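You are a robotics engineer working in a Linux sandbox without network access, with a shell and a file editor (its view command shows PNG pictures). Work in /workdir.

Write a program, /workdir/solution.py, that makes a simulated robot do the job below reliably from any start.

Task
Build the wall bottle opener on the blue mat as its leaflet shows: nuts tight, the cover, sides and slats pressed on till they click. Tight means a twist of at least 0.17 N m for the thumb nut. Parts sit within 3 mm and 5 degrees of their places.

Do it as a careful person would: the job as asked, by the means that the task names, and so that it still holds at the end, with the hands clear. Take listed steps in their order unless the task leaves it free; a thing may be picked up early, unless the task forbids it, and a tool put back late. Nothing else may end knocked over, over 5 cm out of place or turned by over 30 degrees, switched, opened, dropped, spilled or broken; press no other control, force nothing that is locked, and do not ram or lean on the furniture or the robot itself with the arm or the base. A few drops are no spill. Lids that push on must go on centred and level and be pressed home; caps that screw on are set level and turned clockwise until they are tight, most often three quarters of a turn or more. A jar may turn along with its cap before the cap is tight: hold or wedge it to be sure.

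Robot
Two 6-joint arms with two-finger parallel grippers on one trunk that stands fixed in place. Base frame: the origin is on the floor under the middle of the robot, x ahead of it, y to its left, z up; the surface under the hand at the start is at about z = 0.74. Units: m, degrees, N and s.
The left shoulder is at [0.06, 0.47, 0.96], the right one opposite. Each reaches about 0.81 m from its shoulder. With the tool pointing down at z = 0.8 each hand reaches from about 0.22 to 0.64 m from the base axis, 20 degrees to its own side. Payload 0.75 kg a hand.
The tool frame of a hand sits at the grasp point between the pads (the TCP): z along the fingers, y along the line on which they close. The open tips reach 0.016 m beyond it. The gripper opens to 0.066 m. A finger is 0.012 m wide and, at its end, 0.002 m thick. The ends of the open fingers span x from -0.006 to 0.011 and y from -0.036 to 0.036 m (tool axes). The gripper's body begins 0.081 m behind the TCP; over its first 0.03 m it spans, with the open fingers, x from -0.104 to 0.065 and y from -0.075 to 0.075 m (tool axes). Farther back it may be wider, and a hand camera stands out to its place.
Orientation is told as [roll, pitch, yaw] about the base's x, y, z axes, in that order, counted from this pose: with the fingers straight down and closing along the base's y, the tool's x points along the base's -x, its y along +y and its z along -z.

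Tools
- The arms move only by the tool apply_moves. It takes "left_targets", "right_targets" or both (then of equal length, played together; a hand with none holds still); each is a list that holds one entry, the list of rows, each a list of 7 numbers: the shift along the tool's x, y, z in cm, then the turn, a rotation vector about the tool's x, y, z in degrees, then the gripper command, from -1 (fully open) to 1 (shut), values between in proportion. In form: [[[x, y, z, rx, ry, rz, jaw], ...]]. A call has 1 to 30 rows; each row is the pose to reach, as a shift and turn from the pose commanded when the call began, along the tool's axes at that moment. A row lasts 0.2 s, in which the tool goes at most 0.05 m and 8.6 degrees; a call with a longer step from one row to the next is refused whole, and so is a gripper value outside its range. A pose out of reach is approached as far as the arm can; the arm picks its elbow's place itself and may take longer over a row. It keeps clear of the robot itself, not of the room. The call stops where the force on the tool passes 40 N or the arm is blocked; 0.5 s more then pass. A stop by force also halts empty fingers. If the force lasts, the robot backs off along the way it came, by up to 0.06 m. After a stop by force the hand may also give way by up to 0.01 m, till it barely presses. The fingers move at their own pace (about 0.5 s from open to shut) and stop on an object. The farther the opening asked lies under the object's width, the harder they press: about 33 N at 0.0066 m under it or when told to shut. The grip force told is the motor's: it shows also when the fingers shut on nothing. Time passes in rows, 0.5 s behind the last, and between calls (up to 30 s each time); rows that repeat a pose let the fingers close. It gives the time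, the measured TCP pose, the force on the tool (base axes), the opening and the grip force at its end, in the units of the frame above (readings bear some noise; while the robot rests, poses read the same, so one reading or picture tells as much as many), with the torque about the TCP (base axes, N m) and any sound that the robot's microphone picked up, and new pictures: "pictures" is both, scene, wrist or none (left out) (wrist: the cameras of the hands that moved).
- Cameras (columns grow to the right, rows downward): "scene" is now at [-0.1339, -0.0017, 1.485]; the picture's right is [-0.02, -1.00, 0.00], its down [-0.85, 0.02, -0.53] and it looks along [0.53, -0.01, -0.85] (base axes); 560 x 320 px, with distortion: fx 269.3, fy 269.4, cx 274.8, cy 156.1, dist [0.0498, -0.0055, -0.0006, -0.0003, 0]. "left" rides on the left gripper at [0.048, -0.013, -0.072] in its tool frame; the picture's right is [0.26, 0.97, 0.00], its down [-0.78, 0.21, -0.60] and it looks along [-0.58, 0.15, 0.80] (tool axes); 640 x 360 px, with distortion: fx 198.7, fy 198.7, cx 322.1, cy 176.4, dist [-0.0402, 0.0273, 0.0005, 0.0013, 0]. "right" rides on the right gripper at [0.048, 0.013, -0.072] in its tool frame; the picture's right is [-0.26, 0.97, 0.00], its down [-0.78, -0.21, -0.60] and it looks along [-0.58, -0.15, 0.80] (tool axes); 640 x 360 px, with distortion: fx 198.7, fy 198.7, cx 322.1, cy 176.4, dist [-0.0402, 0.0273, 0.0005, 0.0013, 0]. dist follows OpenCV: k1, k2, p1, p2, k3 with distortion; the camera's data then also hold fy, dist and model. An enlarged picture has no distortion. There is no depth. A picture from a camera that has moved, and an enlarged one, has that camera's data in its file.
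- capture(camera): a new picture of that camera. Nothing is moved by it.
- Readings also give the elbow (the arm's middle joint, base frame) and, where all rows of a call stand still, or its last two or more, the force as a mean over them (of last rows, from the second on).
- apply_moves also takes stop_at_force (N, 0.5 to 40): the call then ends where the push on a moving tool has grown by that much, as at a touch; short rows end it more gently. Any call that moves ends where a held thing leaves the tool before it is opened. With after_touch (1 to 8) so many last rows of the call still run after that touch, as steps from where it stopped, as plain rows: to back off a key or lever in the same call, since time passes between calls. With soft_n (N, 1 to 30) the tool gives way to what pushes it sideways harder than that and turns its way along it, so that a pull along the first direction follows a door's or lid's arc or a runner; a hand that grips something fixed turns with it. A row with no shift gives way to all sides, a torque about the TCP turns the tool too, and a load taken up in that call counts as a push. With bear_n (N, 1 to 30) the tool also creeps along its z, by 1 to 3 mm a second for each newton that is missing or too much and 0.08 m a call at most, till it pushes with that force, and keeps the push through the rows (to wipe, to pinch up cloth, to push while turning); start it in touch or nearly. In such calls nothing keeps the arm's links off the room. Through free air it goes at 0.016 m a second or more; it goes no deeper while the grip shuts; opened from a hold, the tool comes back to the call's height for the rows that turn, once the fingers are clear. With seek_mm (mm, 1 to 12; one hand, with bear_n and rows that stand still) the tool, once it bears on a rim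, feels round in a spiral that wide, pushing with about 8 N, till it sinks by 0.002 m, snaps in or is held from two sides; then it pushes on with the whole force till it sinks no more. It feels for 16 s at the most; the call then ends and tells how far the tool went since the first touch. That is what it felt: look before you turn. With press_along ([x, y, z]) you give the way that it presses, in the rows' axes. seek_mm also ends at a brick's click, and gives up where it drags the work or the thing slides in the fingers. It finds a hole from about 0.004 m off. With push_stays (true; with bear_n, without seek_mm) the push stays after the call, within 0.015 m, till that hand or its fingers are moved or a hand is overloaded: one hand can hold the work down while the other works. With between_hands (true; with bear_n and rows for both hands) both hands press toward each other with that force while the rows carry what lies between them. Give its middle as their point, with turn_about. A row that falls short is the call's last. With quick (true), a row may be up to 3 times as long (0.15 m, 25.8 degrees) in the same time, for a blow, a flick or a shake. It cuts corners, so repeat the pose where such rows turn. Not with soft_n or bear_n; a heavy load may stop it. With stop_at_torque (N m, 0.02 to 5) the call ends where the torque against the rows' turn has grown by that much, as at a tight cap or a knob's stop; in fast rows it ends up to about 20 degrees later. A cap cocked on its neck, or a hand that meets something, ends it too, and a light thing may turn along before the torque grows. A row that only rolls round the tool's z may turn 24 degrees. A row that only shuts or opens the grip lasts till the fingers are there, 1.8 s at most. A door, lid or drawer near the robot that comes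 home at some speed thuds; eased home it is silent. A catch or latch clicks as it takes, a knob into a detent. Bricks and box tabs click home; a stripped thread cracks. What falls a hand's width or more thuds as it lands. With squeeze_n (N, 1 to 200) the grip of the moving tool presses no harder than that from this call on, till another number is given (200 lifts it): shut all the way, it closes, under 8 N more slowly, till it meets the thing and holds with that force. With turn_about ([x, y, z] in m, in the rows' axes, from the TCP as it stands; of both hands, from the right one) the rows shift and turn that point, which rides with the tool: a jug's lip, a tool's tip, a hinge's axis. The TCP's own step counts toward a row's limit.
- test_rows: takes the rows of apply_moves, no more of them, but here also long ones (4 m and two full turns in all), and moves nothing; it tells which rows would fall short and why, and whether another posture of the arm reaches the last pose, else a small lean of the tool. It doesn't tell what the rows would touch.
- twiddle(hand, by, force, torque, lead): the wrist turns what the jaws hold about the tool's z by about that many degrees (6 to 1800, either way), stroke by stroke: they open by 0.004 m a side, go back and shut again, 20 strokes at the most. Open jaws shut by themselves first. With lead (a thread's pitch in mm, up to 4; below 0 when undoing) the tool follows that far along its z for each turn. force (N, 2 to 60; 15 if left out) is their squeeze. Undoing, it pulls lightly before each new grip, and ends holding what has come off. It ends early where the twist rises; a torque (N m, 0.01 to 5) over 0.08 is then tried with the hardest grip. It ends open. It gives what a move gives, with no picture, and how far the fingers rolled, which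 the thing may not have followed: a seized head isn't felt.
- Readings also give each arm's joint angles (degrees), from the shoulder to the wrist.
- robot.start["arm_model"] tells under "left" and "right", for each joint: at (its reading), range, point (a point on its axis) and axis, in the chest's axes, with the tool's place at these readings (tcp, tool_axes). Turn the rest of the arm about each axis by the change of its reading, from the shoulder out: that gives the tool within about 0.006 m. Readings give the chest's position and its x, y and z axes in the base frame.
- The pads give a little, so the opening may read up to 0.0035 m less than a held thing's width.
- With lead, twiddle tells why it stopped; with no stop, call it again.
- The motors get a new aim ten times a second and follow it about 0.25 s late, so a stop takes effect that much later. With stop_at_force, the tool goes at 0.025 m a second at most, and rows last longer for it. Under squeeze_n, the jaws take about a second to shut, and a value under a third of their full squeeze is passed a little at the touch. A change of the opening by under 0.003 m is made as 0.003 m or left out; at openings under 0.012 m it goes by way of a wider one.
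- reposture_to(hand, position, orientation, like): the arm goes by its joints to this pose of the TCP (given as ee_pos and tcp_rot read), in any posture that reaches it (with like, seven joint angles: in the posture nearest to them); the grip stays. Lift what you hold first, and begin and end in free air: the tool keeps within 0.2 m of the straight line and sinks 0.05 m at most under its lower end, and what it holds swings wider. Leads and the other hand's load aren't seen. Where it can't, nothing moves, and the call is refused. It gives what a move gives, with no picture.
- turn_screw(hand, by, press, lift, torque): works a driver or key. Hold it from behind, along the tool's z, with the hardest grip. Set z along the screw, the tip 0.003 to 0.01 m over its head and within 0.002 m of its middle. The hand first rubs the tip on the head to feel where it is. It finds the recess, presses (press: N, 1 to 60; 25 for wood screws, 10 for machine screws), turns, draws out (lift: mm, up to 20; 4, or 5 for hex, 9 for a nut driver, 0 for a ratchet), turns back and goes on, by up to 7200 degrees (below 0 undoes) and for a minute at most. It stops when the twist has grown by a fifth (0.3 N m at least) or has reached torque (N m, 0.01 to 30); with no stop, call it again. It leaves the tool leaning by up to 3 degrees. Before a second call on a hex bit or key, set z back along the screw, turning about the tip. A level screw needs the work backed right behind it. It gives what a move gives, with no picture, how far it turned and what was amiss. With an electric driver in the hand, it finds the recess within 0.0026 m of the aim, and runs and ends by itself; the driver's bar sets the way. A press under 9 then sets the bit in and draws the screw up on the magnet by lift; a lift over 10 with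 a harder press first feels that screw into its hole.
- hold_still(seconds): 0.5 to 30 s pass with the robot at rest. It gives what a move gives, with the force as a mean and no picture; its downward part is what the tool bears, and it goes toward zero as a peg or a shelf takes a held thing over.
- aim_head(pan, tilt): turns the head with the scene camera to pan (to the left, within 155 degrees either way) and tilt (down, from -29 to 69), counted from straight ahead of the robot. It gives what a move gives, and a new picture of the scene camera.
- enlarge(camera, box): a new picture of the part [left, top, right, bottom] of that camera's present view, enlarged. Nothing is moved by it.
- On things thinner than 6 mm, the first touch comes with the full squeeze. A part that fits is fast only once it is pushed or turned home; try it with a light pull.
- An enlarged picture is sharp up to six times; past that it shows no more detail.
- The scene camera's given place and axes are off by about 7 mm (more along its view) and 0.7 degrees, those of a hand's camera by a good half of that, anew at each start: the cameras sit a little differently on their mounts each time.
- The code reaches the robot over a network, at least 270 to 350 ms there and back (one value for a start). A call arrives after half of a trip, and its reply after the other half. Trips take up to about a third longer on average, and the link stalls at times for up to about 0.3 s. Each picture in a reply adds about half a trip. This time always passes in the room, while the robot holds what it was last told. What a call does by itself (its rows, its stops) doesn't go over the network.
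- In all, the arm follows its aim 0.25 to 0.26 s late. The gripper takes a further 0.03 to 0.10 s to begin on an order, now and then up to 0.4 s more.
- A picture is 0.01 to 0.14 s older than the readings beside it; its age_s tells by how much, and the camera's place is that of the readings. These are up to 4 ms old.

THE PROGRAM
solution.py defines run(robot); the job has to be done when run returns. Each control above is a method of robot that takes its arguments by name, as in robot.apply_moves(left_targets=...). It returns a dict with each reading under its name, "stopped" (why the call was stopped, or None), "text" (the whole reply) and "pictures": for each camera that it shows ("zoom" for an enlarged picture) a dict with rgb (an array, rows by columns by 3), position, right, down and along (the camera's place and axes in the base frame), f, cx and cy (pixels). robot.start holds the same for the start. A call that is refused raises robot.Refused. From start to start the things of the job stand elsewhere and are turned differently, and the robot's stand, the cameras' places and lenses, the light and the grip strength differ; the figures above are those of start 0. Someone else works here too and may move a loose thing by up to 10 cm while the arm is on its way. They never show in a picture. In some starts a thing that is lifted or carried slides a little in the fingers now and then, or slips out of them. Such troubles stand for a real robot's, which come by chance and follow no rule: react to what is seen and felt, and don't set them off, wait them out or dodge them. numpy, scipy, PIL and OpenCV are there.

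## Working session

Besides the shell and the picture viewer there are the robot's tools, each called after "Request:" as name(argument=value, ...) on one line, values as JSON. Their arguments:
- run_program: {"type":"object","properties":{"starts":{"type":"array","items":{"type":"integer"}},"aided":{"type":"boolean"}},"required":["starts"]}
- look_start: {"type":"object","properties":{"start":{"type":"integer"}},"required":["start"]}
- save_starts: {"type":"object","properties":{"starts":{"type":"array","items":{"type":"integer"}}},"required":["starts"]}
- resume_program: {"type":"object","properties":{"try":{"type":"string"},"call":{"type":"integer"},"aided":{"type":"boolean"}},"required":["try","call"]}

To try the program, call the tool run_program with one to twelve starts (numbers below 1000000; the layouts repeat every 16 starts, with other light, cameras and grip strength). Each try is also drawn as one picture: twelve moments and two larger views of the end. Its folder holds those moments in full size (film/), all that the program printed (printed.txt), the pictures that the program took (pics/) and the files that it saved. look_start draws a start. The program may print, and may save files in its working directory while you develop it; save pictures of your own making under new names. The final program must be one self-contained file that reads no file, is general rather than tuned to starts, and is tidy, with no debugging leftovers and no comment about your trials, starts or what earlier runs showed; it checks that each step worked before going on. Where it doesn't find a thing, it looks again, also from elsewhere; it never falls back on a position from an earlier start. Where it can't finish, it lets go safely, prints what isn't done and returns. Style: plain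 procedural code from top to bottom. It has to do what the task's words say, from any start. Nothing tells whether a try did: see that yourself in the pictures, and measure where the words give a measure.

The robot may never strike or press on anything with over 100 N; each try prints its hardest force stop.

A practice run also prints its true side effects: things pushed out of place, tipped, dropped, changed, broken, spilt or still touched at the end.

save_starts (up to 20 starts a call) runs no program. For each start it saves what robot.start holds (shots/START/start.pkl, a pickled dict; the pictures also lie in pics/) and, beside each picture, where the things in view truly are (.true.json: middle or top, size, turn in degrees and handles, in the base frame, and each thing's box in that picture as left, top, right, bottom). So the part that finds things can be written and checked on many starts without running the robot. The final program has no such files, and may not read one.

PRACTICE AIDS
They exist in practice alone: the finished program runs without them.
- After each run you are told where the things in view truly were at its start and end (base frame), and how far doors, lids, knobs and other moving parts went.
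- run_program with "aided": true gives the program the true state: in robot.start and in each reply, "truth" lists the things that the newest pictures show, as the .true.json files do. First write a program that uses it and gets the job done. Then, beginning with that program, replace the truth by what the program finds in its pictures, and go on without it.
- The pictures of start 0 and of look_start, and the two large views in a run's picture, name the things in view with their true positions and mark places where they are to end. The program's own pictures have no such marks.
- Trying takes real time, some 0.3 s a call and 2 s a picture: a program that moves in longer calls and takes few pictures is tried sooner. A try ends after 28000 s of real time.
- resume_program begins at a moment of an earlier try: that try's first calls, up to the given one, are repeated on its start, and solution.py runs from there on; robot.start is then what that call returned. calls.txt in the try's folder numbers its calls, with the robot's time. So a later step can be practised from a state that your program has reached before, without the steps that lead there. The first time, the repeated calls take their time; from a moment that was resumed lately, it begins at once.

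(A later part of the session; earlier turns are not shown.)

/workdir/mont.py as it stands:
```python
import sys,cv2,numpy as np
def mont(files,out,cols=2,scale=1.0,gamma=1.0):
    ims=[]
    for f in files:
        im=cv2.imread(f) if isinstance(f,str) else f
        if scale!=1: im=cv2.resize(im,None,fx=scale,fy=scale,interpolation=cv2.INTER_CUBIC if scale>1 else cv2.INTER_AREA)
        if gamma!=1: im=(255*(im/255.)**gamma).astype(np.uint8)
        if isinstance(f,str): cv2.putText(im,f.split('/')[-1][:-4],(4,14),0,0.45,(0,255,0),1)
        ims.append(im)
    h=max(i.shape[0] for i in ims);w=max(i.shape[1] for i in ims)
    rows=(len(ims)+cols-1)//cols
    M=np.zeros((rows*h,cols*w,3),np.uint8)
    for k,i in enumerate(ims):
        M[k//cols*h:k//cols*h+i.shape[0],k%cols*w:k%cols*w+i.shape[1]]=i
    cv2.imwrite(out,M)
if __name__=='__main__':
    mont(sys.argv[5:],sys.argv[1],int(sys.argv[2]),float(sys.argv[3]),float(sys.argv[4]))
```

```bash
cd /workdir && ls runs/004_start0/pics; python3 mont.py v/a.png 2 1.3 0.8 runs/004_start0/pics/07*.png
```

```text
000_left.json
000_left.png
000_right.json
000_right.png
000_scene.json
000_scene.png
091_right.json
091_right.png
091_scene.json
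091_scene.png
092_zoom.json
092_zoom.png[ WARN:0@0.007] global loadsave.cpp:275 findDecoder imread_('runs/004_start0/pics/07*.png'): can't open/read file: check file path/integrity
Traceback (most recent call last):
  File "/workdir/mont.py", line 17, in <module>
    mont(sys.argv[5:],sys.argv[1],int(sys.argv[2]),float(sys.argv[3]),float(sys.argv[4]))
    ~~~~^^^^^^^^^^^^^^^^^^^^^^^^^^^^^^^^^^^^^^^^^^^^^^^^^^^^^^^^^^^^^^^^^^^^^^^^^^^^^^^^^
  File "/workdir/mont.py", line 6, in mont
    if scale!=1: im=cv2.resize(im,None,fx=scale,fy=scale,interpolation=cv2.INTER_CUBIC if scale>1 else cv2.INTER_AREA)
                    ~~~~~~~~~~^^^^^^^^^^^^^^^^^^^^^^^^^^^^^^^^^^^^^^^^^^^^^^^^^^^^^^^^^^^^^^^^^^^^^^^^^^^^^^^^^^^^^^^^
cv2.error: OpenCV(4.12.0) /io/opencv/modules/imgproc/src/resize.cpp:4208: error: (-215:Assertion failed) !ssize.empty() in function 'resize'
```

```bash
cd /workdir && python3 mont.py v/a.png 2 1.3 0.8 runs/004_start0/pics/09*.png; cat runs/004_start0/pics/09*.json
```

```text
{"position": [0.3535, -0.0891, 0.9464], "right": [0.2565, 0.9665, -0.01], "down": [0.7813, -0.2011, 0.591], "along": [0.5692, -0.1594, -0.8067], "f": 198.7, "cx": 322.1, "cy": 176.4, "fy": 198.7, "dist": [-0.0402, 0.0273, 0.0005, 0.0013, 0], "model": "radial", "age_s": 0.091}{"position": [-0.1339, -0.0017, 1.485], "right": [-0.0227, -0.9997, 0.0], "down": [-0.8481, 0.0193, -0.5295], "along": [0.5294, -0.012, -0.8483], "f": 269.3, "cx": 274.8, "cy": 156.1, "fy": 269.4, "dist": [0.0498, -0.0055, -0.0006, -0.0003, 0], "model": "radial", "age_s": 0.098}{"position": [0.3535, -0.0891, 0.9462], "right": [0.2564, 0.9665, -0.0103], "down": [0.7814, -0.201, 0.5908], "along": [0.569, -0.1596, -0.8068], "f": 389.2, "cx": 325.2, "cy": 172.3, "age_s": 0.09}
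```

View /workdir/v/a.png

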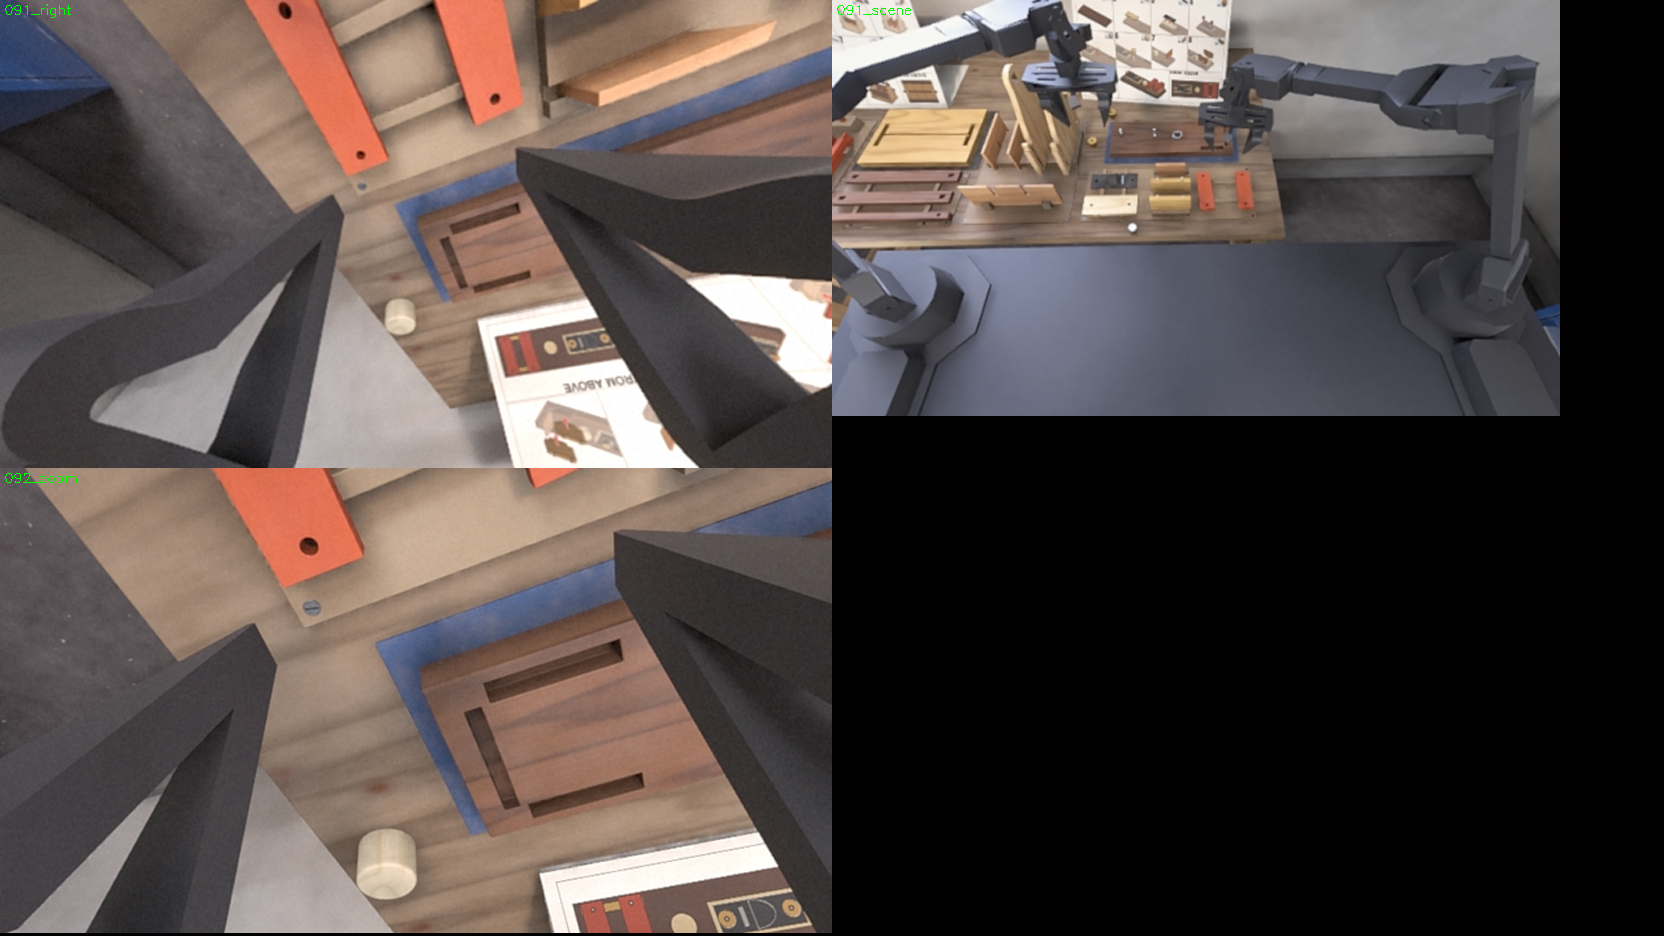

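```bash
mkdir -p /workdir/src && cd /workdir && cat > kin.py <<'EOF'
import numpy as np
from scipy.spatial.transform import Rotation
DOWN=np.diag([-1.,1.,-1.])
SHOULDER={'left':np.array([0.06,0.47,0.96]),'right':np.array([0.06,-0.47,0.96])}
UPPER=np.array([0.05955,0,0.3]); FORE=0.3; HAND=0.19974
FLANGE=np.array([[0,0,1.],[0,1,0],[-1,0,0]])
def rot_x(a): c,s=np.cos(a),np.sin(a); return np.array([[1,0,0],[0,c,-s],[0,s,c]])
def rot_y(a): c,s=np.cos(a),np.sin(a); return np.array([[c,0,s],[0,1,0],[-s,0,c]])
def rot_z(a): c,s=np.cos(a),np.sin(a); return np.array([[c,-s,0],[s,c,0],[0,0,1]])
def pose(R=np.eye(3),p=(0,0,0)):
    T=np.eye(4);T[:3,:3]=R;T[:3,3]=p;return T
def inv(T): return pose(T[:3,:3].T,-T[:3,:3].T@T[:3,3])
def rpy2R(a): return Rotation.from_euler('xyz',a,degrees=True).as_matrix()@DOWN
def R2rpy(R): return Rotation.from_matrix(R@DOWN).as_euler('xyz',degrees=True)
def rv(R): return Rotation.from_matrix(R).as_rotvec()
def vr(v): return Rotation.from_rotvec(v).as_matrix()
def chain(hand,q):
    R1=rot_z(q[0]);R2=R1@rot_y(q[1]);R3=R2@rot_y(q[2]-np.pi/2);R4=R3@rot_x(q[3]);R5=R4@rot_y(q[4]);R6=R5@rot_x(q[5])
    s=SHOULDER[hand];e=s+R2@UPPER;w=e+R3[:,0]*FORE
    return pose(R6@FLANGE,w+R6[:,0]*HAND),np.array([s,s,e,w,w,w]),np.array([R1[:,2],R1[:,1],R1[:,1],R3[:,0],R4[:,1],R5[:,0]])
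def fk(hand,q): return chain(hand,q)[0]
def jac(hand,q):
    T,P,A=chain(hand,q)
    return np.vstack([np.cross(A,T[:3,3]-P).T,A.T])
def ik(hand,T):
    w=T[:3,3]-HAND*T[:3,2]-SHOULDER[hand]
    L=np.hypot(UPPER[0],UPPER[2]);d=np.linalg.norm(w)
    if d>L+FORE-1e-4: return None
    q1=np.arctan2(w[1],w[0]);a=np.arctan2(np.hypot(w[0],w[1]),w[2])
    up=a-np.arccos((L*L+d*d-FORE**2)/(2*L*d));fo=a+np.arccos((FORE**2+d*d-L*L)/(2*FORE*d))
    q2=up-np.arctan2(UPPER[0],UPPER[2]);q3=fo-q2
    M=(rot_z(q1)@rot_y(fo-np.pi/2)).T@T[:3,:3]@FLANGE.T
    return np.array([q1,q2,q3,np.arctan2(M[1,0],-M[2,0]),np.arccos(np.clip(M[0,0],-1,1)),np.arctan2(M[0,1],M[0,2])])
def read(r,h): return pose(rpy2R(r[h+'_tcp_rot']),r[h+'_ee_pos'])
EOF
python3 - <<'EOF'
from kin import *
import pickle,re,ast
np.set_printoptions(precision=2,suppress=True,linewidth=200)
for s in range(3):
    d=pickle.load(open(f'shots/{s}/start.pkl','rb'))
    for h in ('left','right'):
        print(np.degrees(ik(h,read(d,h))),d['arm_model'][h]['at'])
C=pose(DOWN,[0.4,-0.1,0.88])
for l in open('runs/004_start0/printed.txt'):
    if not l.startswith('mv'): continue
    g=[ast.literal_eval(x) for x in re.findall(r'[\[\(][^\]\)]*[\]\)]',l)]
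    C=C@pose(vr(np.radians(g[1])),np.array(g[0])/100)
    T=pose(rpy2R(g[3]),g[2])
    qc=ik('right',C);q=ik('right',T)
    tau=jac('right',q).T@np.r_[g[4],g[5]]
    if max(np.abs(g[0]))>1 or np.random.rand()<0.3: print(g[0],g[1],np.degrees(qc-q),tau)
EOF
```

```text
[-41.76  12.8   85.63  -0.    82.78 -41.66] [41.76, 12.84, 0.0, 85.56, 0.06, 82.83, 41.6]
[60.37 15.37 68.84 -0.03 97.05 60.06] [60.34, 15.35, 0.0, 68.85, 0.03, 97.06, 59.98]
[-24.92  -3.37 104.68  -0.01  79.89 -24.81] [24.95, -3.35, 0.0, 104.65, 0.01, 79.93, 24.78]
[57.86 43.76 43.21  0.08 94.39 57.35] [57.82, 43.75, 0.0, 43.22, 0.13, 94.4, 57.27]
[-40.65   8.13  88.78   0.03  84.44 -40.54] [40.65, 8.19, 0.0, 88.7, -0.03, 84.48, 40.52]
[44.3  22.86 78.71  0.05 79.63 43.89] [44.3, 22.85, 0.0, 78.71, 0.08, 79.67, 43.9]
[0.1, 0, 0] (0, 0, 0) [ 0.05 -0.66 -0.29  0.03  0.03  0.04] [-0.62 -1.66 -2.28 -0.19 -0.98  0.01]
[-0.1, 0, 0] (0, 0, 0) [ 0.16 -1.05 -0.7   0.07  0.18  0.05] [-0.27  0.54  0.77 -0.09  0.31 -0.04]
[-0.1, 0, 0] (0, 0, 0) [-0.23 -0.49 -1.32  0.15  0.32 -0.37] [0.07 1.31 3.57 0.1  2.15 0.05]
[0, 0.1, 0] (0, 0, 0) [ 0.13 -0.44 -1.11  0.09  0.27  0.01] [-0.16  1.46  4.35 -0.07  2.74 -0.09]
[0, -0.1, 0] (0, 0, 0) [-0.21 -1.5   0.04  0.07 -0.1  -0.32] [ 0.35 -0.88 -3.    0.24 -1.89  0.12]
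[0, 0, 0.1] (0, 0, 0) [-0.23 -1.38 -0.31  0.14  0.06 -0.36] [ 0.18 -0.84 -3.07  0.15 -2.    0.11]
[0, 0, -0.1] (0, 0, 0) [-0.17 -1.26 -0.61  0.14  0.24 -0.31] [-0.06  0.06 -1.13  0.05 -1.    0.1 ]
[0, 0, -0.1] (0, 0, 0) [-0.18 -1.27 -0.79  0.14  0.28 -0.32] [ 0.01  1.19  0.55  0.08 -0.19  0.09]
[0, 0, 0] [0.5, 0, 0] [-0.   -1.09 -1.01 -0.25  0.12 -0.01] [-0.18  2.    3.21  0.07  1.59  0.05]
[0, 0, 0] [0.5, 0, 0] [ 0.26 -0.6  -1.27 -0.28  0.41  0.36] [-0.34  1.    2.32 -0.1   1.48 -0.1 ]
[0, 0, 0] [0.5, 0, 0] [ 0.37 -0.67 -0.69 -0.14 -0.11  0.32] [-0.76  1.21  4.08 -0.29  2.66 -0.15]
[0, 0, 0] [-0.5, 0, 0] [-0.03 -1.47  0.14  0.43 -0.33 -0.36] [-0.04 -1.02 -3.18 -0.14 -2.02 -0.03]
[0, 0, 0] [0, 0, -0.5] [ 0.23 -1.57 -0.31  0.01 -0.11 -0.36] [-0.38  0.61 -0.16 -0.16 -0.49  0.1 ]
[0, 0, 0] [0, 0, -0.5] [ 0.24 -1.56 -0.46  0.04  0.18 -0.36] [-0.09 -0.67 -3.76  0.15 -2.6   0.18]
[3, 0, 0] (0, 0, 0) [ 0.39 -1.81 -0.15 -0.04 -0.17  0.32] [-0.71  0.14 -3.2  -0.46 -2.43 -0.15]
[-3, 0, 0] (0, 0, 0) [-0.1  -0.24 -1.53 -0.07  0.36 -0.27] [0.34 1.66 4.2  0.16 2.5  0.09]
[-3, 0, 0] (0, 0, 0) [-0.2  -0.55 -1.15 -0.08  0.22 -0.26] [0.17 1.11 3.87 0.05 2.69 0.08]
[3, 0, 0] (0, 0, 0) [ 0.43 -2.07 -0.11 -0.08  0.06  0.47] [ 0.18  0.24 -3.57 -0.12 -2.89 -0.2 ]
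[0, 3, 0] (0, 0, 0) [ 0.39 -0.44 -1.4  -0.04  0.35  0.41] [-0.56  1.38  4.34 -0.34  2.96 -0.13]
[0, -3, 0] (0, 0, 0) [-0.21 -2.26  0.15 -0.04 -0.09 -0.38] [ 0.42 -0.39 -4.17  0.18 -3.07  0.13]
[0, -3, 0] (0, 0, 0) [-0.29 -2.04  0.12 -0.02 -0.2  -0.37] [ 0.25 -0.02 -3.62  0.1  -2.66  0.09]
[0, 3, 0] (0, 0, 0) [ 0.41 -0.53 -1.16 -0.05  0.27  0.43] [-0.13  1.56  4.21 -0.24  2.57 -0.16]
[0, 0, 3] (0, 0, 0) [ 0.41 -0.5  -0.18 -0.11 -0.1   0.35] [-0.57 -2.17 -1.75 -0.33 -0.32 -0.11]
[0, 0, -3] (0, 0, 0) [ 0.38 -1.94 -1.05 -0.11  0.17  0.35] [-0.14  2.89  1.83 -0.17  0.08 -0.12]
[0, 0, -3] (0, 0, 0) [ 0.34 -1.99 -0.97 -0.04  0.07  0.29] [-0.42  2.75  1.34 -0.26 -0.27 -0.08]
[0, 0, 3] (0, 0, 0) [ 0.34 -0.53 -0.   -0.03 -0.18  0.26] [-0.23 -1.9  -1.51 -0.2  -0.27 -0.09]
```

```bash
cd /workdir && cat > dev.py <<'EOF'
from kin import *
import pickle,time
np.set_printoptions(precision=2,suppress=True,linewidth=200)
def lean_pose(p,az,lean,flip=False):
    a=np.array([np.cos(np.radians(az)),np.sin(np.radians(az)),0]);t=np.radians(lean)
    z=-(np.sin(t)*a+np.cos(t)*np.array([0,0,1.]));x=np.cos(t)*a-np.sin(t)*np.array([0,0,1.])
    if flip:x=-x
    return pose(np.column_stack([x,np.cross(z,x),z]),p)
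S={'cmd':{},'jaw':{'left':-1,'right':-1},'log':[]}
def log(tag,r,h=None):
    e={k:v for k,v in r.items() if k not in('text',)}
    e['tag']=tag;e['hand']=h;e['cmd']={k:v.copy() for k,v in S['cmd'].items()}
    S['log'].append(e)
def save(): pickle.dump(S['log'],open('log.pkl','wb'))
def rep(robot,h,T):
    r=robot.reposture_to(hand=h,position=list(T[:3,3]),orientation=list(R2rpy(T[:3,:3])))
    S['cmd'][h]=T.copy();log('rep',r,h);return r
def go(robot,h,T,jaw=None,step=0.03,astep=7,hold=0,tag='go',**k):
    if jaw is not None:S['jaw'][h]=jaw
    D=inv(S['cmd'][h])@T;v=np.degrees(rv(D[:3,:3]))
    n=int(min(30-hold,max(1,np.ceil(np.linalg.norm(D[:3,3])/step),np.ceil(np.linalg.norm(v)/astep))))
    rows=[list(np.r_[D[:3,3]*100*(i+1)/n,v*(i+1)/n,S['jaw'][h]]) for i in range(n)]
    rows+=[rows[-1]]*hold
    r=robot.apply_moves(**{h+'_targets':[rows]},**k)
    S['cmd'][h]=T.copy();log(tag,r,h);return r
def zoom(robot,h,box,tag='zoom'):
    r=robot.enlarge(camera=h,box=box);log(tag,r,h);return r
EOF
cat > solution.py <<'EOF'
import sys; sys.path.insert(0,'/workdir')
from dev import *
def run(robot):
    log('start',robot.start)
    rep(robot,'left',lean_pose([0.25,0.35,1.05],180,0))
    rep(robot,'right',lean_pose([0.30,-0.30,1.0],180,0))
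    log('head',robot.aim_head(pan=0,tilt=48))
    for b in ([225,120,335,182],[205,150,298,203],[260,150,353,203],[195,110,288,163],[270,110,363,163]):
        zoom(robot,'scene',b)
    rng=np.random.default_rng(0)
    for h,sg in (('right',-1),('left',1)):
        if h=='left':
            rep(robot,'right',lean_pose([0.30,-0.35,1.0],180,0)); rep(robot,'left',lean_pose([0.35,0.12,0.95],180,0))
        n=0
        while n<26:
            p=[rng.uniform(0.33,0.56),rng.uniform(-0.15,0.05) if h=='right' else rng.uniform(0.0,0.15),rng.uniform(0.84,0.89)]
            az=180-sg*rng.uniform(-40,100)
            T=lean_pose(p,az,rng.choice([0,0,15,25,35]))
            q=ik(h,T)
            if q is None or q[2]<np.radians(28) or q[1]>np.radians(66) or abs(q[3])>1.3: continue
            w=T[:3,3]-0.2*T[:3,2]
            if w[1]>0.19: continue
            n+=1
            r=go(robot,h,T,pictures='wrist',hold=1)
            print(h,n,np.degrees(q),np.degrees(q-ik(h,read(r,h))),r['stopped'])
            if n%2: zoom(robot,h,[140,0,500,202])
    save()
EOF
```

```text
(no output)
```

Request:
run_program(starts=[0,14])

```text
start 0: the program ran to its end; ended at 182 s after 88 calls; force stops 0; side effects: none; picture: runs/005_start0/film.png
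truly, at the start (base frame, m): back board middle [0.535, 0.04, 0.766], turned -90.0 degrees; pale plinth middle [0.32, 0.185, 0.757], turned -90.0 degrees; cast opener middle [0.394, 0.184, 0.762], turned -89.0 degrees; crate bottom middle [0.413, 0.04, 0.771], turned -90.0 degrees; magnet slug middle [0.259, 0.128, 0.75], turned -24.0 degrees; thumb nut middle [0.631, 0.213, 0.75], turned -102.0 degrees; crate side middle [0.313, 0.04, 0.777], turned -90.0 degrees; crate slat middle [0.358, -0.044, 0.757], turned -86.0 degrees; thumb nut middle [0.525, 0.255, 0.75], turned -102.0 degrees; crate side middle [0.363, 0.04, 0.777], turned -90.0 degrees; crate slat middle [0.36, -0.14, 0.757], turned -90.0 degrees; magnet cover middle [0.601, -0.193, 0.753], turned 38.0 degrees; end panel middle [0.505, 0.305, 0.874], turned 0.0 degrees; end panel middle [0.505, 0.368, 0.874], turned 0.0 degrees; long divider middle [0.335, 0.408, 0.786], turned -90.0 degrees; short divider middle [0.505, 0.433, 0.781], turned 0.0 degrees
truly, at the end (base frame, m): back board middle [0.535, 0.04, 0.766], turned -90.0 degrees; pale plinth middle [0.32, 0.185, 0.757], turned -90.0 degrees; cast opener middle [0.394, 0.184, 0.762], turned -89.0 degrees; crate bottom middle [0.413, 0.04, 0.771], turned -90.0 degrees; magnet slug middle [0.259, 0.128, 0.75], turned -24.0 degrees; thumb nut middle [0.631, 0.213, 0.75], turned -102.0 degrees; crate side middle [0.313, 0.04, 0.777], turned -90.0 degrees; crate slat middle [0.358, -0.044, 0.757], turned -86.0 degrees; thumb nut middle [0.525, 0.255, 0.75], turned -102.0 degrees; crate side middle [0.363, 0.04, 0.777], turned -90.0 degrees; crate slat middle [0.36, -0.14, 0.757], turned -90.0 degrees; magnet cover middle [0.601, -0.193,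 0.753], turned 38.0 degrees; end panel middle [0.505, 0.305, 0.874], turned 0.0 degrees; end panel middle [0.505, 0.368, 0.874], turned 0.0 degrees; leaflet middle [0.779, 0.09, 0.873], turned -96.0 degrees; long divider middle [0.335, 0.408, 0.786], turned -90.0 degrees
56 -0.91  0.4   0.06 -0.47] None
left 1 [-49.79  22.43 102.59  43.14  37.52 -77.47] [ 0.02 -0.23 -0.29  0.42  0.05 -0.4 ] None
left 2 [-35.79  54.3   39.8    0.    85.9  -27.59] [ 0.04 -0.63 -0.75 -0.07 -0.   -0.06] None
left 3 [-55.89  22.75  96.62  11.98  37.24 -25.35] [-0.09 -1.64 -0.08  0.15 -0.46 -0.18] None
left 4 [-42.91  25.35  95.64 -27.35  46.33  68.71] [ 0.41 -0.45 -0.84 -0.6   0.03  0.6 ] None
left 5 [-63.81  28.92  87.94  28.25  61.22 -92.4 ] [-0.23 -0.42 -1.06 -0.11  0.18  0.11] None
left 6 [-51.77  29.33  90.28   0.    60.39 -36.46] [ 0.36 -0.37 -1.03 -0.35  0.3   0.55] None
left 7 [-34.53  39.45  70.95 -27.33  42.44  48.61] [ 0.12 -0.28 -1.32 -0.19 -0.08  0.28] None
left 8 [-50.72  31.06  95.59 -39.04  27.89  61.77] [-0.14 -1.89 -0.01 -0.37 -0.46  0.21] None
left 9 [-43.57  53.62  44.44   0.    81.94  10.76] [ 0.17 -0.49 -1.17  0.03  0.23 -0.31] None
left 10 [-41.4   28.5   87.63  -3.51  49.15  12.27] [ 0.4  -1.97 -0.02 -0.34 -0.39  0.25] None
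left 11 [-62.86  18.82 113.52  50.58  38.66 -95.43] [-0.2  -1.26  0.05  0.37  0.08 -0.48] None
left 12 [-52.04  24.97 100.61  26.8   38.24 -60.18] [-0.07 -0.49 -0.71  0.41  0.25 -0.04] None
left 13 [-37.8   49.02  53.52   0.    77.46  20.73] [ 0.12 -0.28 -1.41 -0.09  0.33  0.08] None
left 14 [-35.23  46.65  57.82  -8.91  63.04  35.42] [ 0.19 -2.23 -0.46 -0.3   0.17  0.34] None
left 15 [-53.04  41.97  63.7   15.37  71.24 -80.44] [-0.2  -0.2  -1.41  0.27  0.36 -0.4 ] None
left 16 [-30.64  47.44  53.49 -22.28  65.78  61.77] [ 0.15 -0.3  -1.42 -0.32  0.32  0.1 ] None
left 17 [-49.61  19.83 102.54  -9.33  44.47  31.93] [-0.15 -1.86  0.1  -0.3  -0.25  0.01] None
left 18 [-49.75  23.97  97.47  38.38  37.02 -67.45] [-0.5  -0.4  -1.11  0.1   0.28 -0.37] None
left 19 [-44.76  36.38  74.01   0.    69.61  -2.38] [ 0.43 -0.59 -0.73 -0.37  0.11  0.43] None
left 20 [ -64.14   27.5    99.61   44.08   53.59 -104.69] [-0.24 -0.45 -0.24  0.18  0.41 -0.02] None
left 21 [-56.49  44.52  61.66  36.51  73.65 -95.01] [ 0.14 -0.73 -0.95  0.31  0.32  0.1 ] None
left 22 [-43.52  31.77  84.76   0.    63.47 -11.82] [ 0.27 -1.73 -0.11 -0.09  0.29  0.31] None
left 23 [-58.26  38.43  65.87   0.    75.7   12.23] [-0.17 -0.35 -1.53 -0.12  0.37  0.35] None
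left 24 [-49.17  29.03  93.17  -4.01  43.11  13.22] [-0.09 -1.71 -0.34 -0.2  -0.26  0.09] None
left 25 [-48.93  46.6   57.14  25.71  72.76 -85.59] [ 0.18 -0.37 -1.41  0.29  0.63 -0.36] None
left 26 [-45.62  52.79  38.1    0.    89.11  43.71] [ 0.22 -0.03 -2.01 -0.17  0.7   0.36] None

start 14: the program ran to its end; ended at 184 s after 88 calls; force stops 0; side effects: none; picture: runs/005_start14/film.png
truly, at the start (base frame, m): back board middle [0.535, 0.04, 0.766], turned -90.0 degrees; pale plinth middle [0.32, 0.185, 0.757], turned -90.0 degrees; cast opener middle [0.395, 0.173, 0.762], turned -103.0 degrees; crate bottom middle [0.413, 0.04, 0.771], turned -90.0 degrees; magnet slug middle [0.355, -0.197, 0.75], turned -122.0 degrees; thumb nut middle [0.503, 0.261, 0.75], turned 108.0 degrees; crate side middle [0.313, 0.04, 0.777], turned -90.0 degrees; crate slat middle [0.363, -0.052, 0.757], turned -86.0 degrees; thumb nut middle [0.68, 0.319, 0.75], turned -52.0 degrees; crate side middle [0.363, 0.04, 0.777], turned -90.0 degrees; crate slat middle [0.359, -0.105, 0.757], turned -90.0 degrees; magnet cover middle [0.599, -0.174, 0.753], turned -32.0 degrees; end panel middle [0.505, 0.304, 0.874], turned 0.0 degrees; end panel middle [0.505, 0.368, 0.874], turned 0.0 degrees; long divider middle [0.335, 0.407, 0.786], turned -90.0 degrees; short divider middle [0.505, 0.433, 0.781], turned 0.0 degrees
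truly, at the end (base frame, m): back board middle [0.535, 0.04, 0.766], turned -90.0 degrees; pale plinth middle [0.32, 0.185, 0.757], turned -90.0 degrees; cast opener middle [0.395, 0.173, 0.762], turned -103.0 degrees; crate bottom middle [0.413, 0.04, 0.771], turned -90.0 degrees; magnet slug middle [0.355, -0.197, 0.75], turned -122.0 degrees; thumb nut middle [0.503, 0.261, 0.75], turned 108.0 degrees; crate side middle [0.313, 0.04, 0.777], turned -90.0 degrees; crate slat middle [0.363, -0.052, 0.757], turned -86.0 degrees; thumb nut middle [0.68, 0.319, 0.75], turned -52.0 degrees; crate side middle [0.363, 0.04, 0.777], turned -90.0 degrees; crate slat middle [0.359, -0.105, 0.757], turned -90.0 degrees; magnet cover middle [0.599, -0.174, 0.753], turned -32.0 degrees; end panel middle [0.505, 0.304, 0.874], turned 0.0 degrees; leaflet middle [0.759, 0.05, 0.873], turned -87.0 degrees; end panel middle [0.505, 0.368, 0.874], turned 0.0 degrees; long divider middle [0.335, 0.407, 0.786], turned -90.0 degrees
53 -0.89  0.42 -0.24 -0.67] None
left 1 [-49.79  22.43 102.59  43.14  37.52 -77.47] [ 0.38 -0.36 -0.02  0.34 -0.18 -0.17] None
left 2 [-35.79  54.3   39.8    0.    85.9  -27.59] [ 0.13 -0.39 -1.48 -0.14  0.43  0.43] None
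left 3 [-55.89  22.75  96.62  11.98  37.24 -25.35] [ 0.3  -2.11  0.31  0.02 -0.43  0.1 ] None
left 4 [-42.91  25.35  95.64 -27.35  46.33  68.71] [ 0.18 -0.44 -1.04  0.14  0.07 -0.2 ] None
left 5 [-63.81  28.92  87.94  28.25  61.22 -92.4 ] [-0.19 -0.26 -1.36 -0.05  0.51 -0.1 ] None
left 6 [-51.77  29.33  90.28   0.    60.39 -36.46] [ 0.4  -0.37 -0.74 -0.03 -0.03  0.22] None
left 7 [-34.53  39.45  70.95 -27.33  42.44  48.61] [-0.   -0.31 -1.47  0.04  0.28 -0.14] None
left 8 [-50.72  31.06  95.59 -39.04  27.89  61.77] [-0.09 -2.11  0.17  0.12 -0.39 -0.21] None
left 9 [-43.57  53.62  44.44   0.    81.94  10.76] [ 0.15 -0.83 -0.53  0.19 -0.3  -0.15] None
left 10 [-41.4   28.5   87.63  -3.51  49.15  12.27] [ 0.28 -1.94 -0.13  0.05 -0.17  0.16] None
left 11 [-62.86  18.82 113.52  50.58  38.66 -95.43] [-0.18 -1.21 -0.11  0.27  0.08 -0.25] None
left 12 [-52.04  24.97 100.61  26.8   38.24 -60.18] [ 0.13 -0.36 -1.12 -0.02  0.41  0.29] None
left 13 [-37.8   49.02  53.52   0.    77.46  20.73] [ 0.12 -0.51 -1.07 -0.15  0.03  0.29] None
left 14 [-35.23  46.65  57.82  -8.91  63.04  35.42] [ 0.09 -2.27  0.06 -0.56 -0.41  0.52] None
left 15 [-53.04  41.97  63.7   15.37  71.24 -80.44] [-0.35 -0.32 -1.26  0.49  0.32 -0.62] None
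left 16 [-30.64  47.44  53.49 -22.28  65.78  61.77] [ 0.13 -0.53 -1.13 -0.29  0.21  0.18] None
left 17 [-49.61  19.83 102.54  -9.33  44.47  31.93] [-0.29 -1.53 -0.01  0.42 -0.33 -0.81] None
left 18 [-49.75  23.97  97.47  38.38  37.02 -67.45] [-0.25 -0.49 -0.91  0.25  0.01 -0.16] None
left 19 [-44.76  36.38  74.01   0.    69.61  -2.38] [ 0.26 -0.14 -1.4   0.06  0.45  0.32] None
left 20 [ -64.14   27.5    99.61   44.08   53.59 -104.69] [-0.12 -0.47 -0.32  0.26  0.09 -0.16] None
left 21 [-56.49  44.52  61.66  36.51  73.65 -95.01] [ 0.03 -0.09 -1.97  0.17  0.36  0.6 ] None
left 22 [-43.52  31.77  84.76   0.    63.47 -11.82] [ 0.23 -1.55 -0.13 -0.15 -0.08  0.4 ] None
left 23 [-58.26  38.43  65.87   0.    75.7   12.23] [ 0.04 -0.79 -0.54  0.   -0.11  0.23] None
left 24 [-49.17  29.03  93.17  -4.01  43.11  13.22] [ 0.03 -2.15  0.37  0.02 -0.25 -0.04] None
left 25 [-48.93  46.6   57.14  25.71  72.76 -85.59] [ 0.2  -0.36 -1.35  0.29  0.37 -0.2 ] None
left 26 [-45.62  52.79  38.1    0.    89.11  43.71] [ 0.21 -0.54 -1.05 -0.1   0.04  0.24] None
```

```bash
cd /workdir && stat -c '%y %n' runs/005_start*/{solution.py,log.pkl}; ls runs/005_start0/pics/*.png | wc -l; python3 mont.py v/a.png 3 0.85 0.8 $(ls runs/005_start0/pics/*.png | sed -n '10,27p')
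```

```text
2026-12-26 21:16:39.613253771 +0000 runs/005_start0/solution.py
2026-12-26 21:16:40.779054762 +0000 runs/005_start14/solution.py
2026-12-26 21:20:38.866695025 +0000 runs/005_start0/log.pkl
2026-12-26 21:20:38.298695004 +0000 runs/005_start14/log.pkl
87
```

View /workdir/v/a.png

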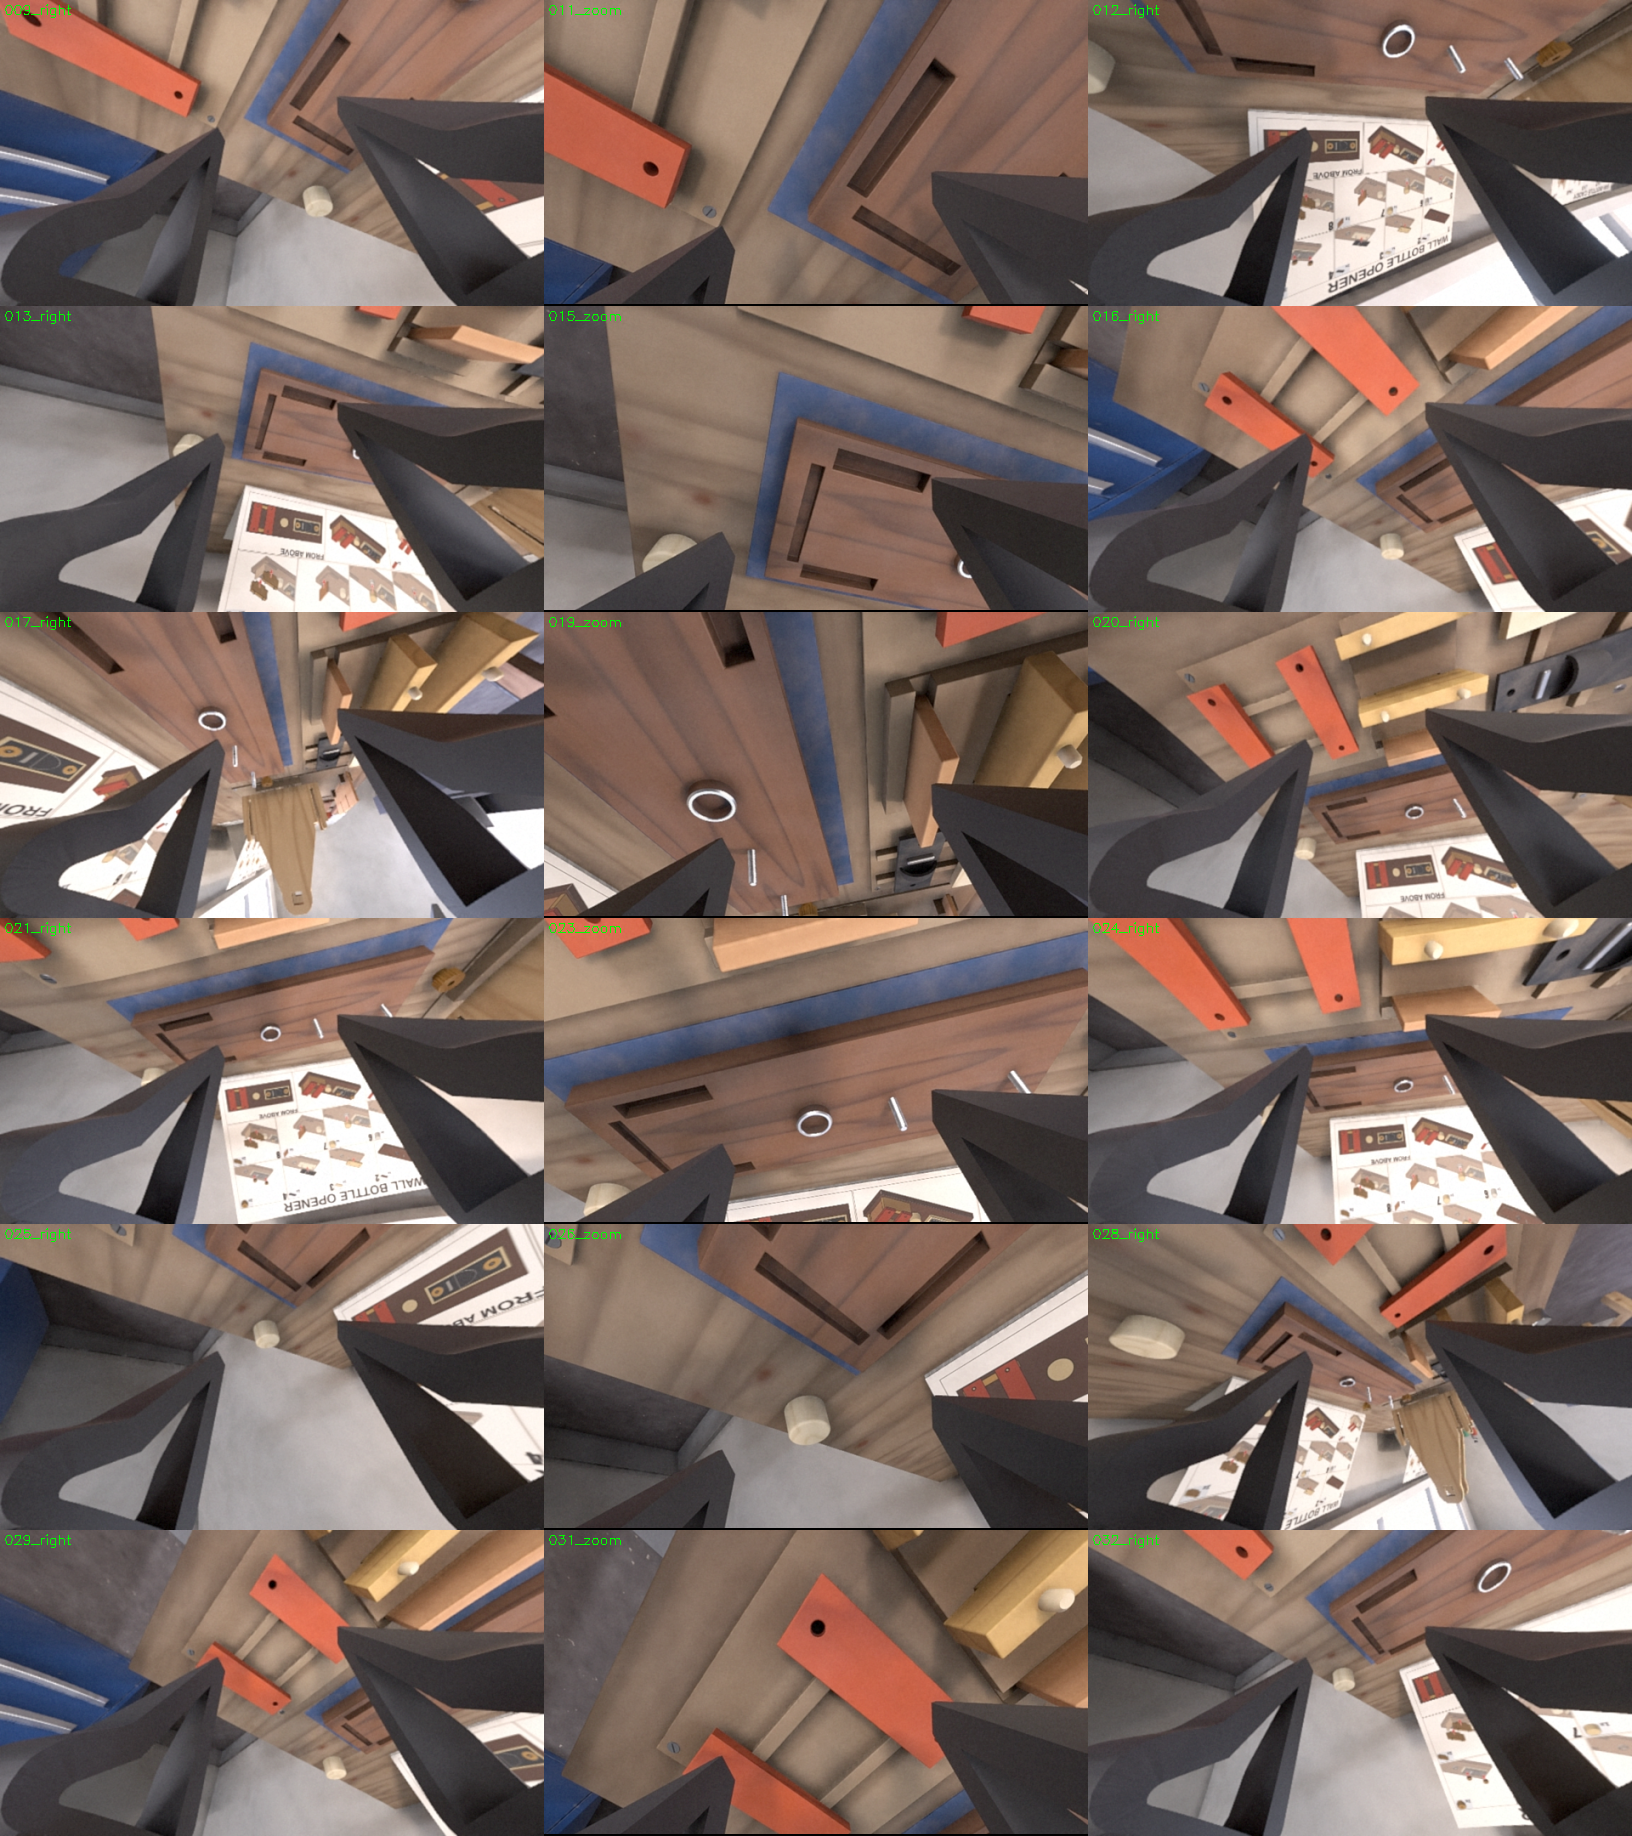

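```bash
cd /workdir && python3 - <<'EOF'
import pickle,cv2,numpy as np
from kin import *
L=pickle.load(open('runs/005_start0/log.pkl','rb'))
Z=[e['pictures']['zoom'] for e in L if e['tag']=='zoom'][:5]
def top(p,z,x0,x1,y0,y1,res):
    xs=np.arange(x1,x0,-res);ys=np.arange(y1,y0,-res)
    X,Y=np.meshgrid(xs,ys,indexing='ij')
    d=np.stack([X,Y,np.full_like(X,z)],-1)-p['position']
    w=d@p['along']
    im=cv2.remap(p['rgb'][:,:,::-1],(p['cx']+p['f']*(d@p['right'])/w).astype('f4'),(p['cy']+p['f']*(d@p['down'])/w).astype('f4'),cv2.INTER_CUBIC)
    return im
ims=[cv2.resize(z['rgb'][:,:,::-1],None,fx=1.5,fy=1.5,interpolation=cv2.INTER_CUBIC) for z in Z[1:]]
cv2.imwrite('v/a.png',np.vstack([np.hstack(ims[2:]),np.hstack(ims[:2])]))
cv2.imwrite('v/b.png',top(Z[0],0.76,0.44,0.62,-0.16,0.24,0.00025))
print([(z['f'],z['cx'],z['cy']) for z in Z])
EOF
```

```text
[(1373.8, 253.6, 184.9), (1619.9, 419.4, 36.6), (1619.9, 90.0, 36.6), (1619.9, 479.3, 276.6), (1619.9, 30.4, 276.6)]
```

View /workdir/v/a.png

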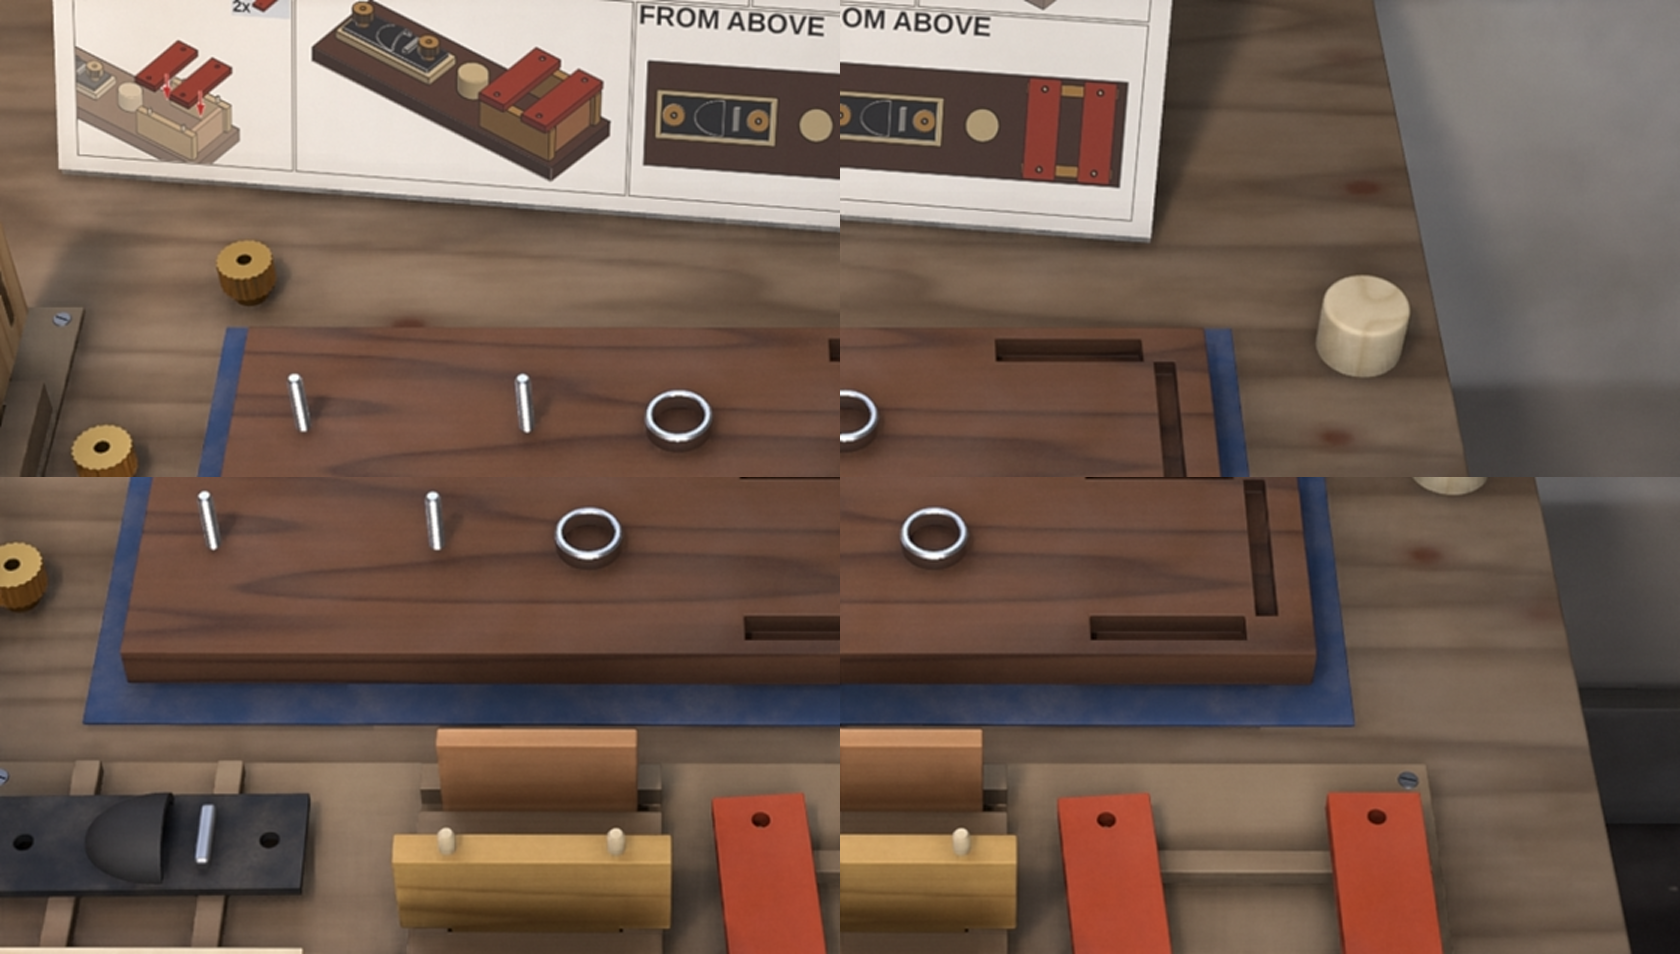

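View /workdir/v/b.png

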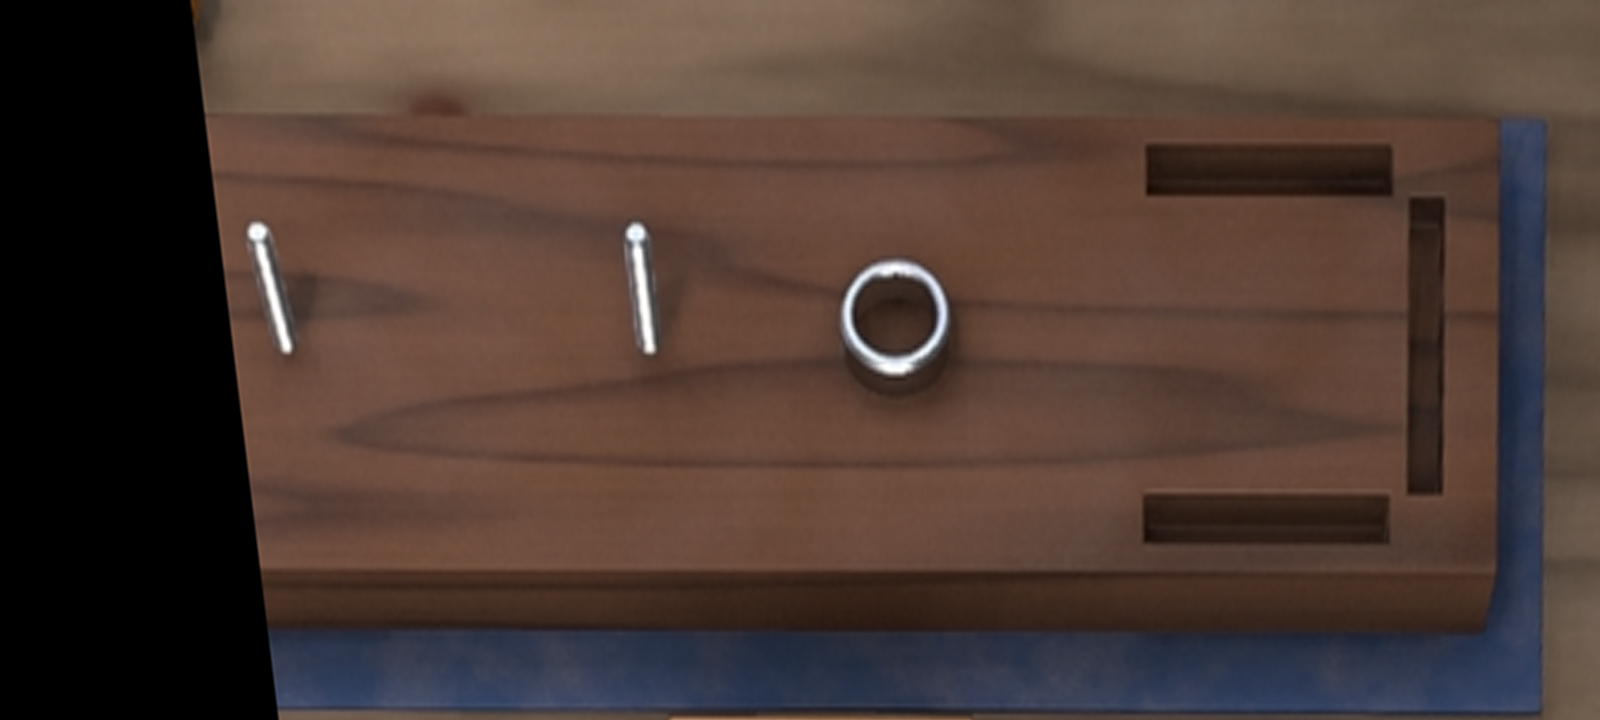

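```bash
cd /workdir && python3 mont.py v/a.png 3 0.85 0.8 $(ls runs/005_start0/pics/*zoom.png | sed -n '19,31p')  $(ls runs/005_start14/pics/*zoom.png | sed -n '23,24p')
```

```text
(no output)
```

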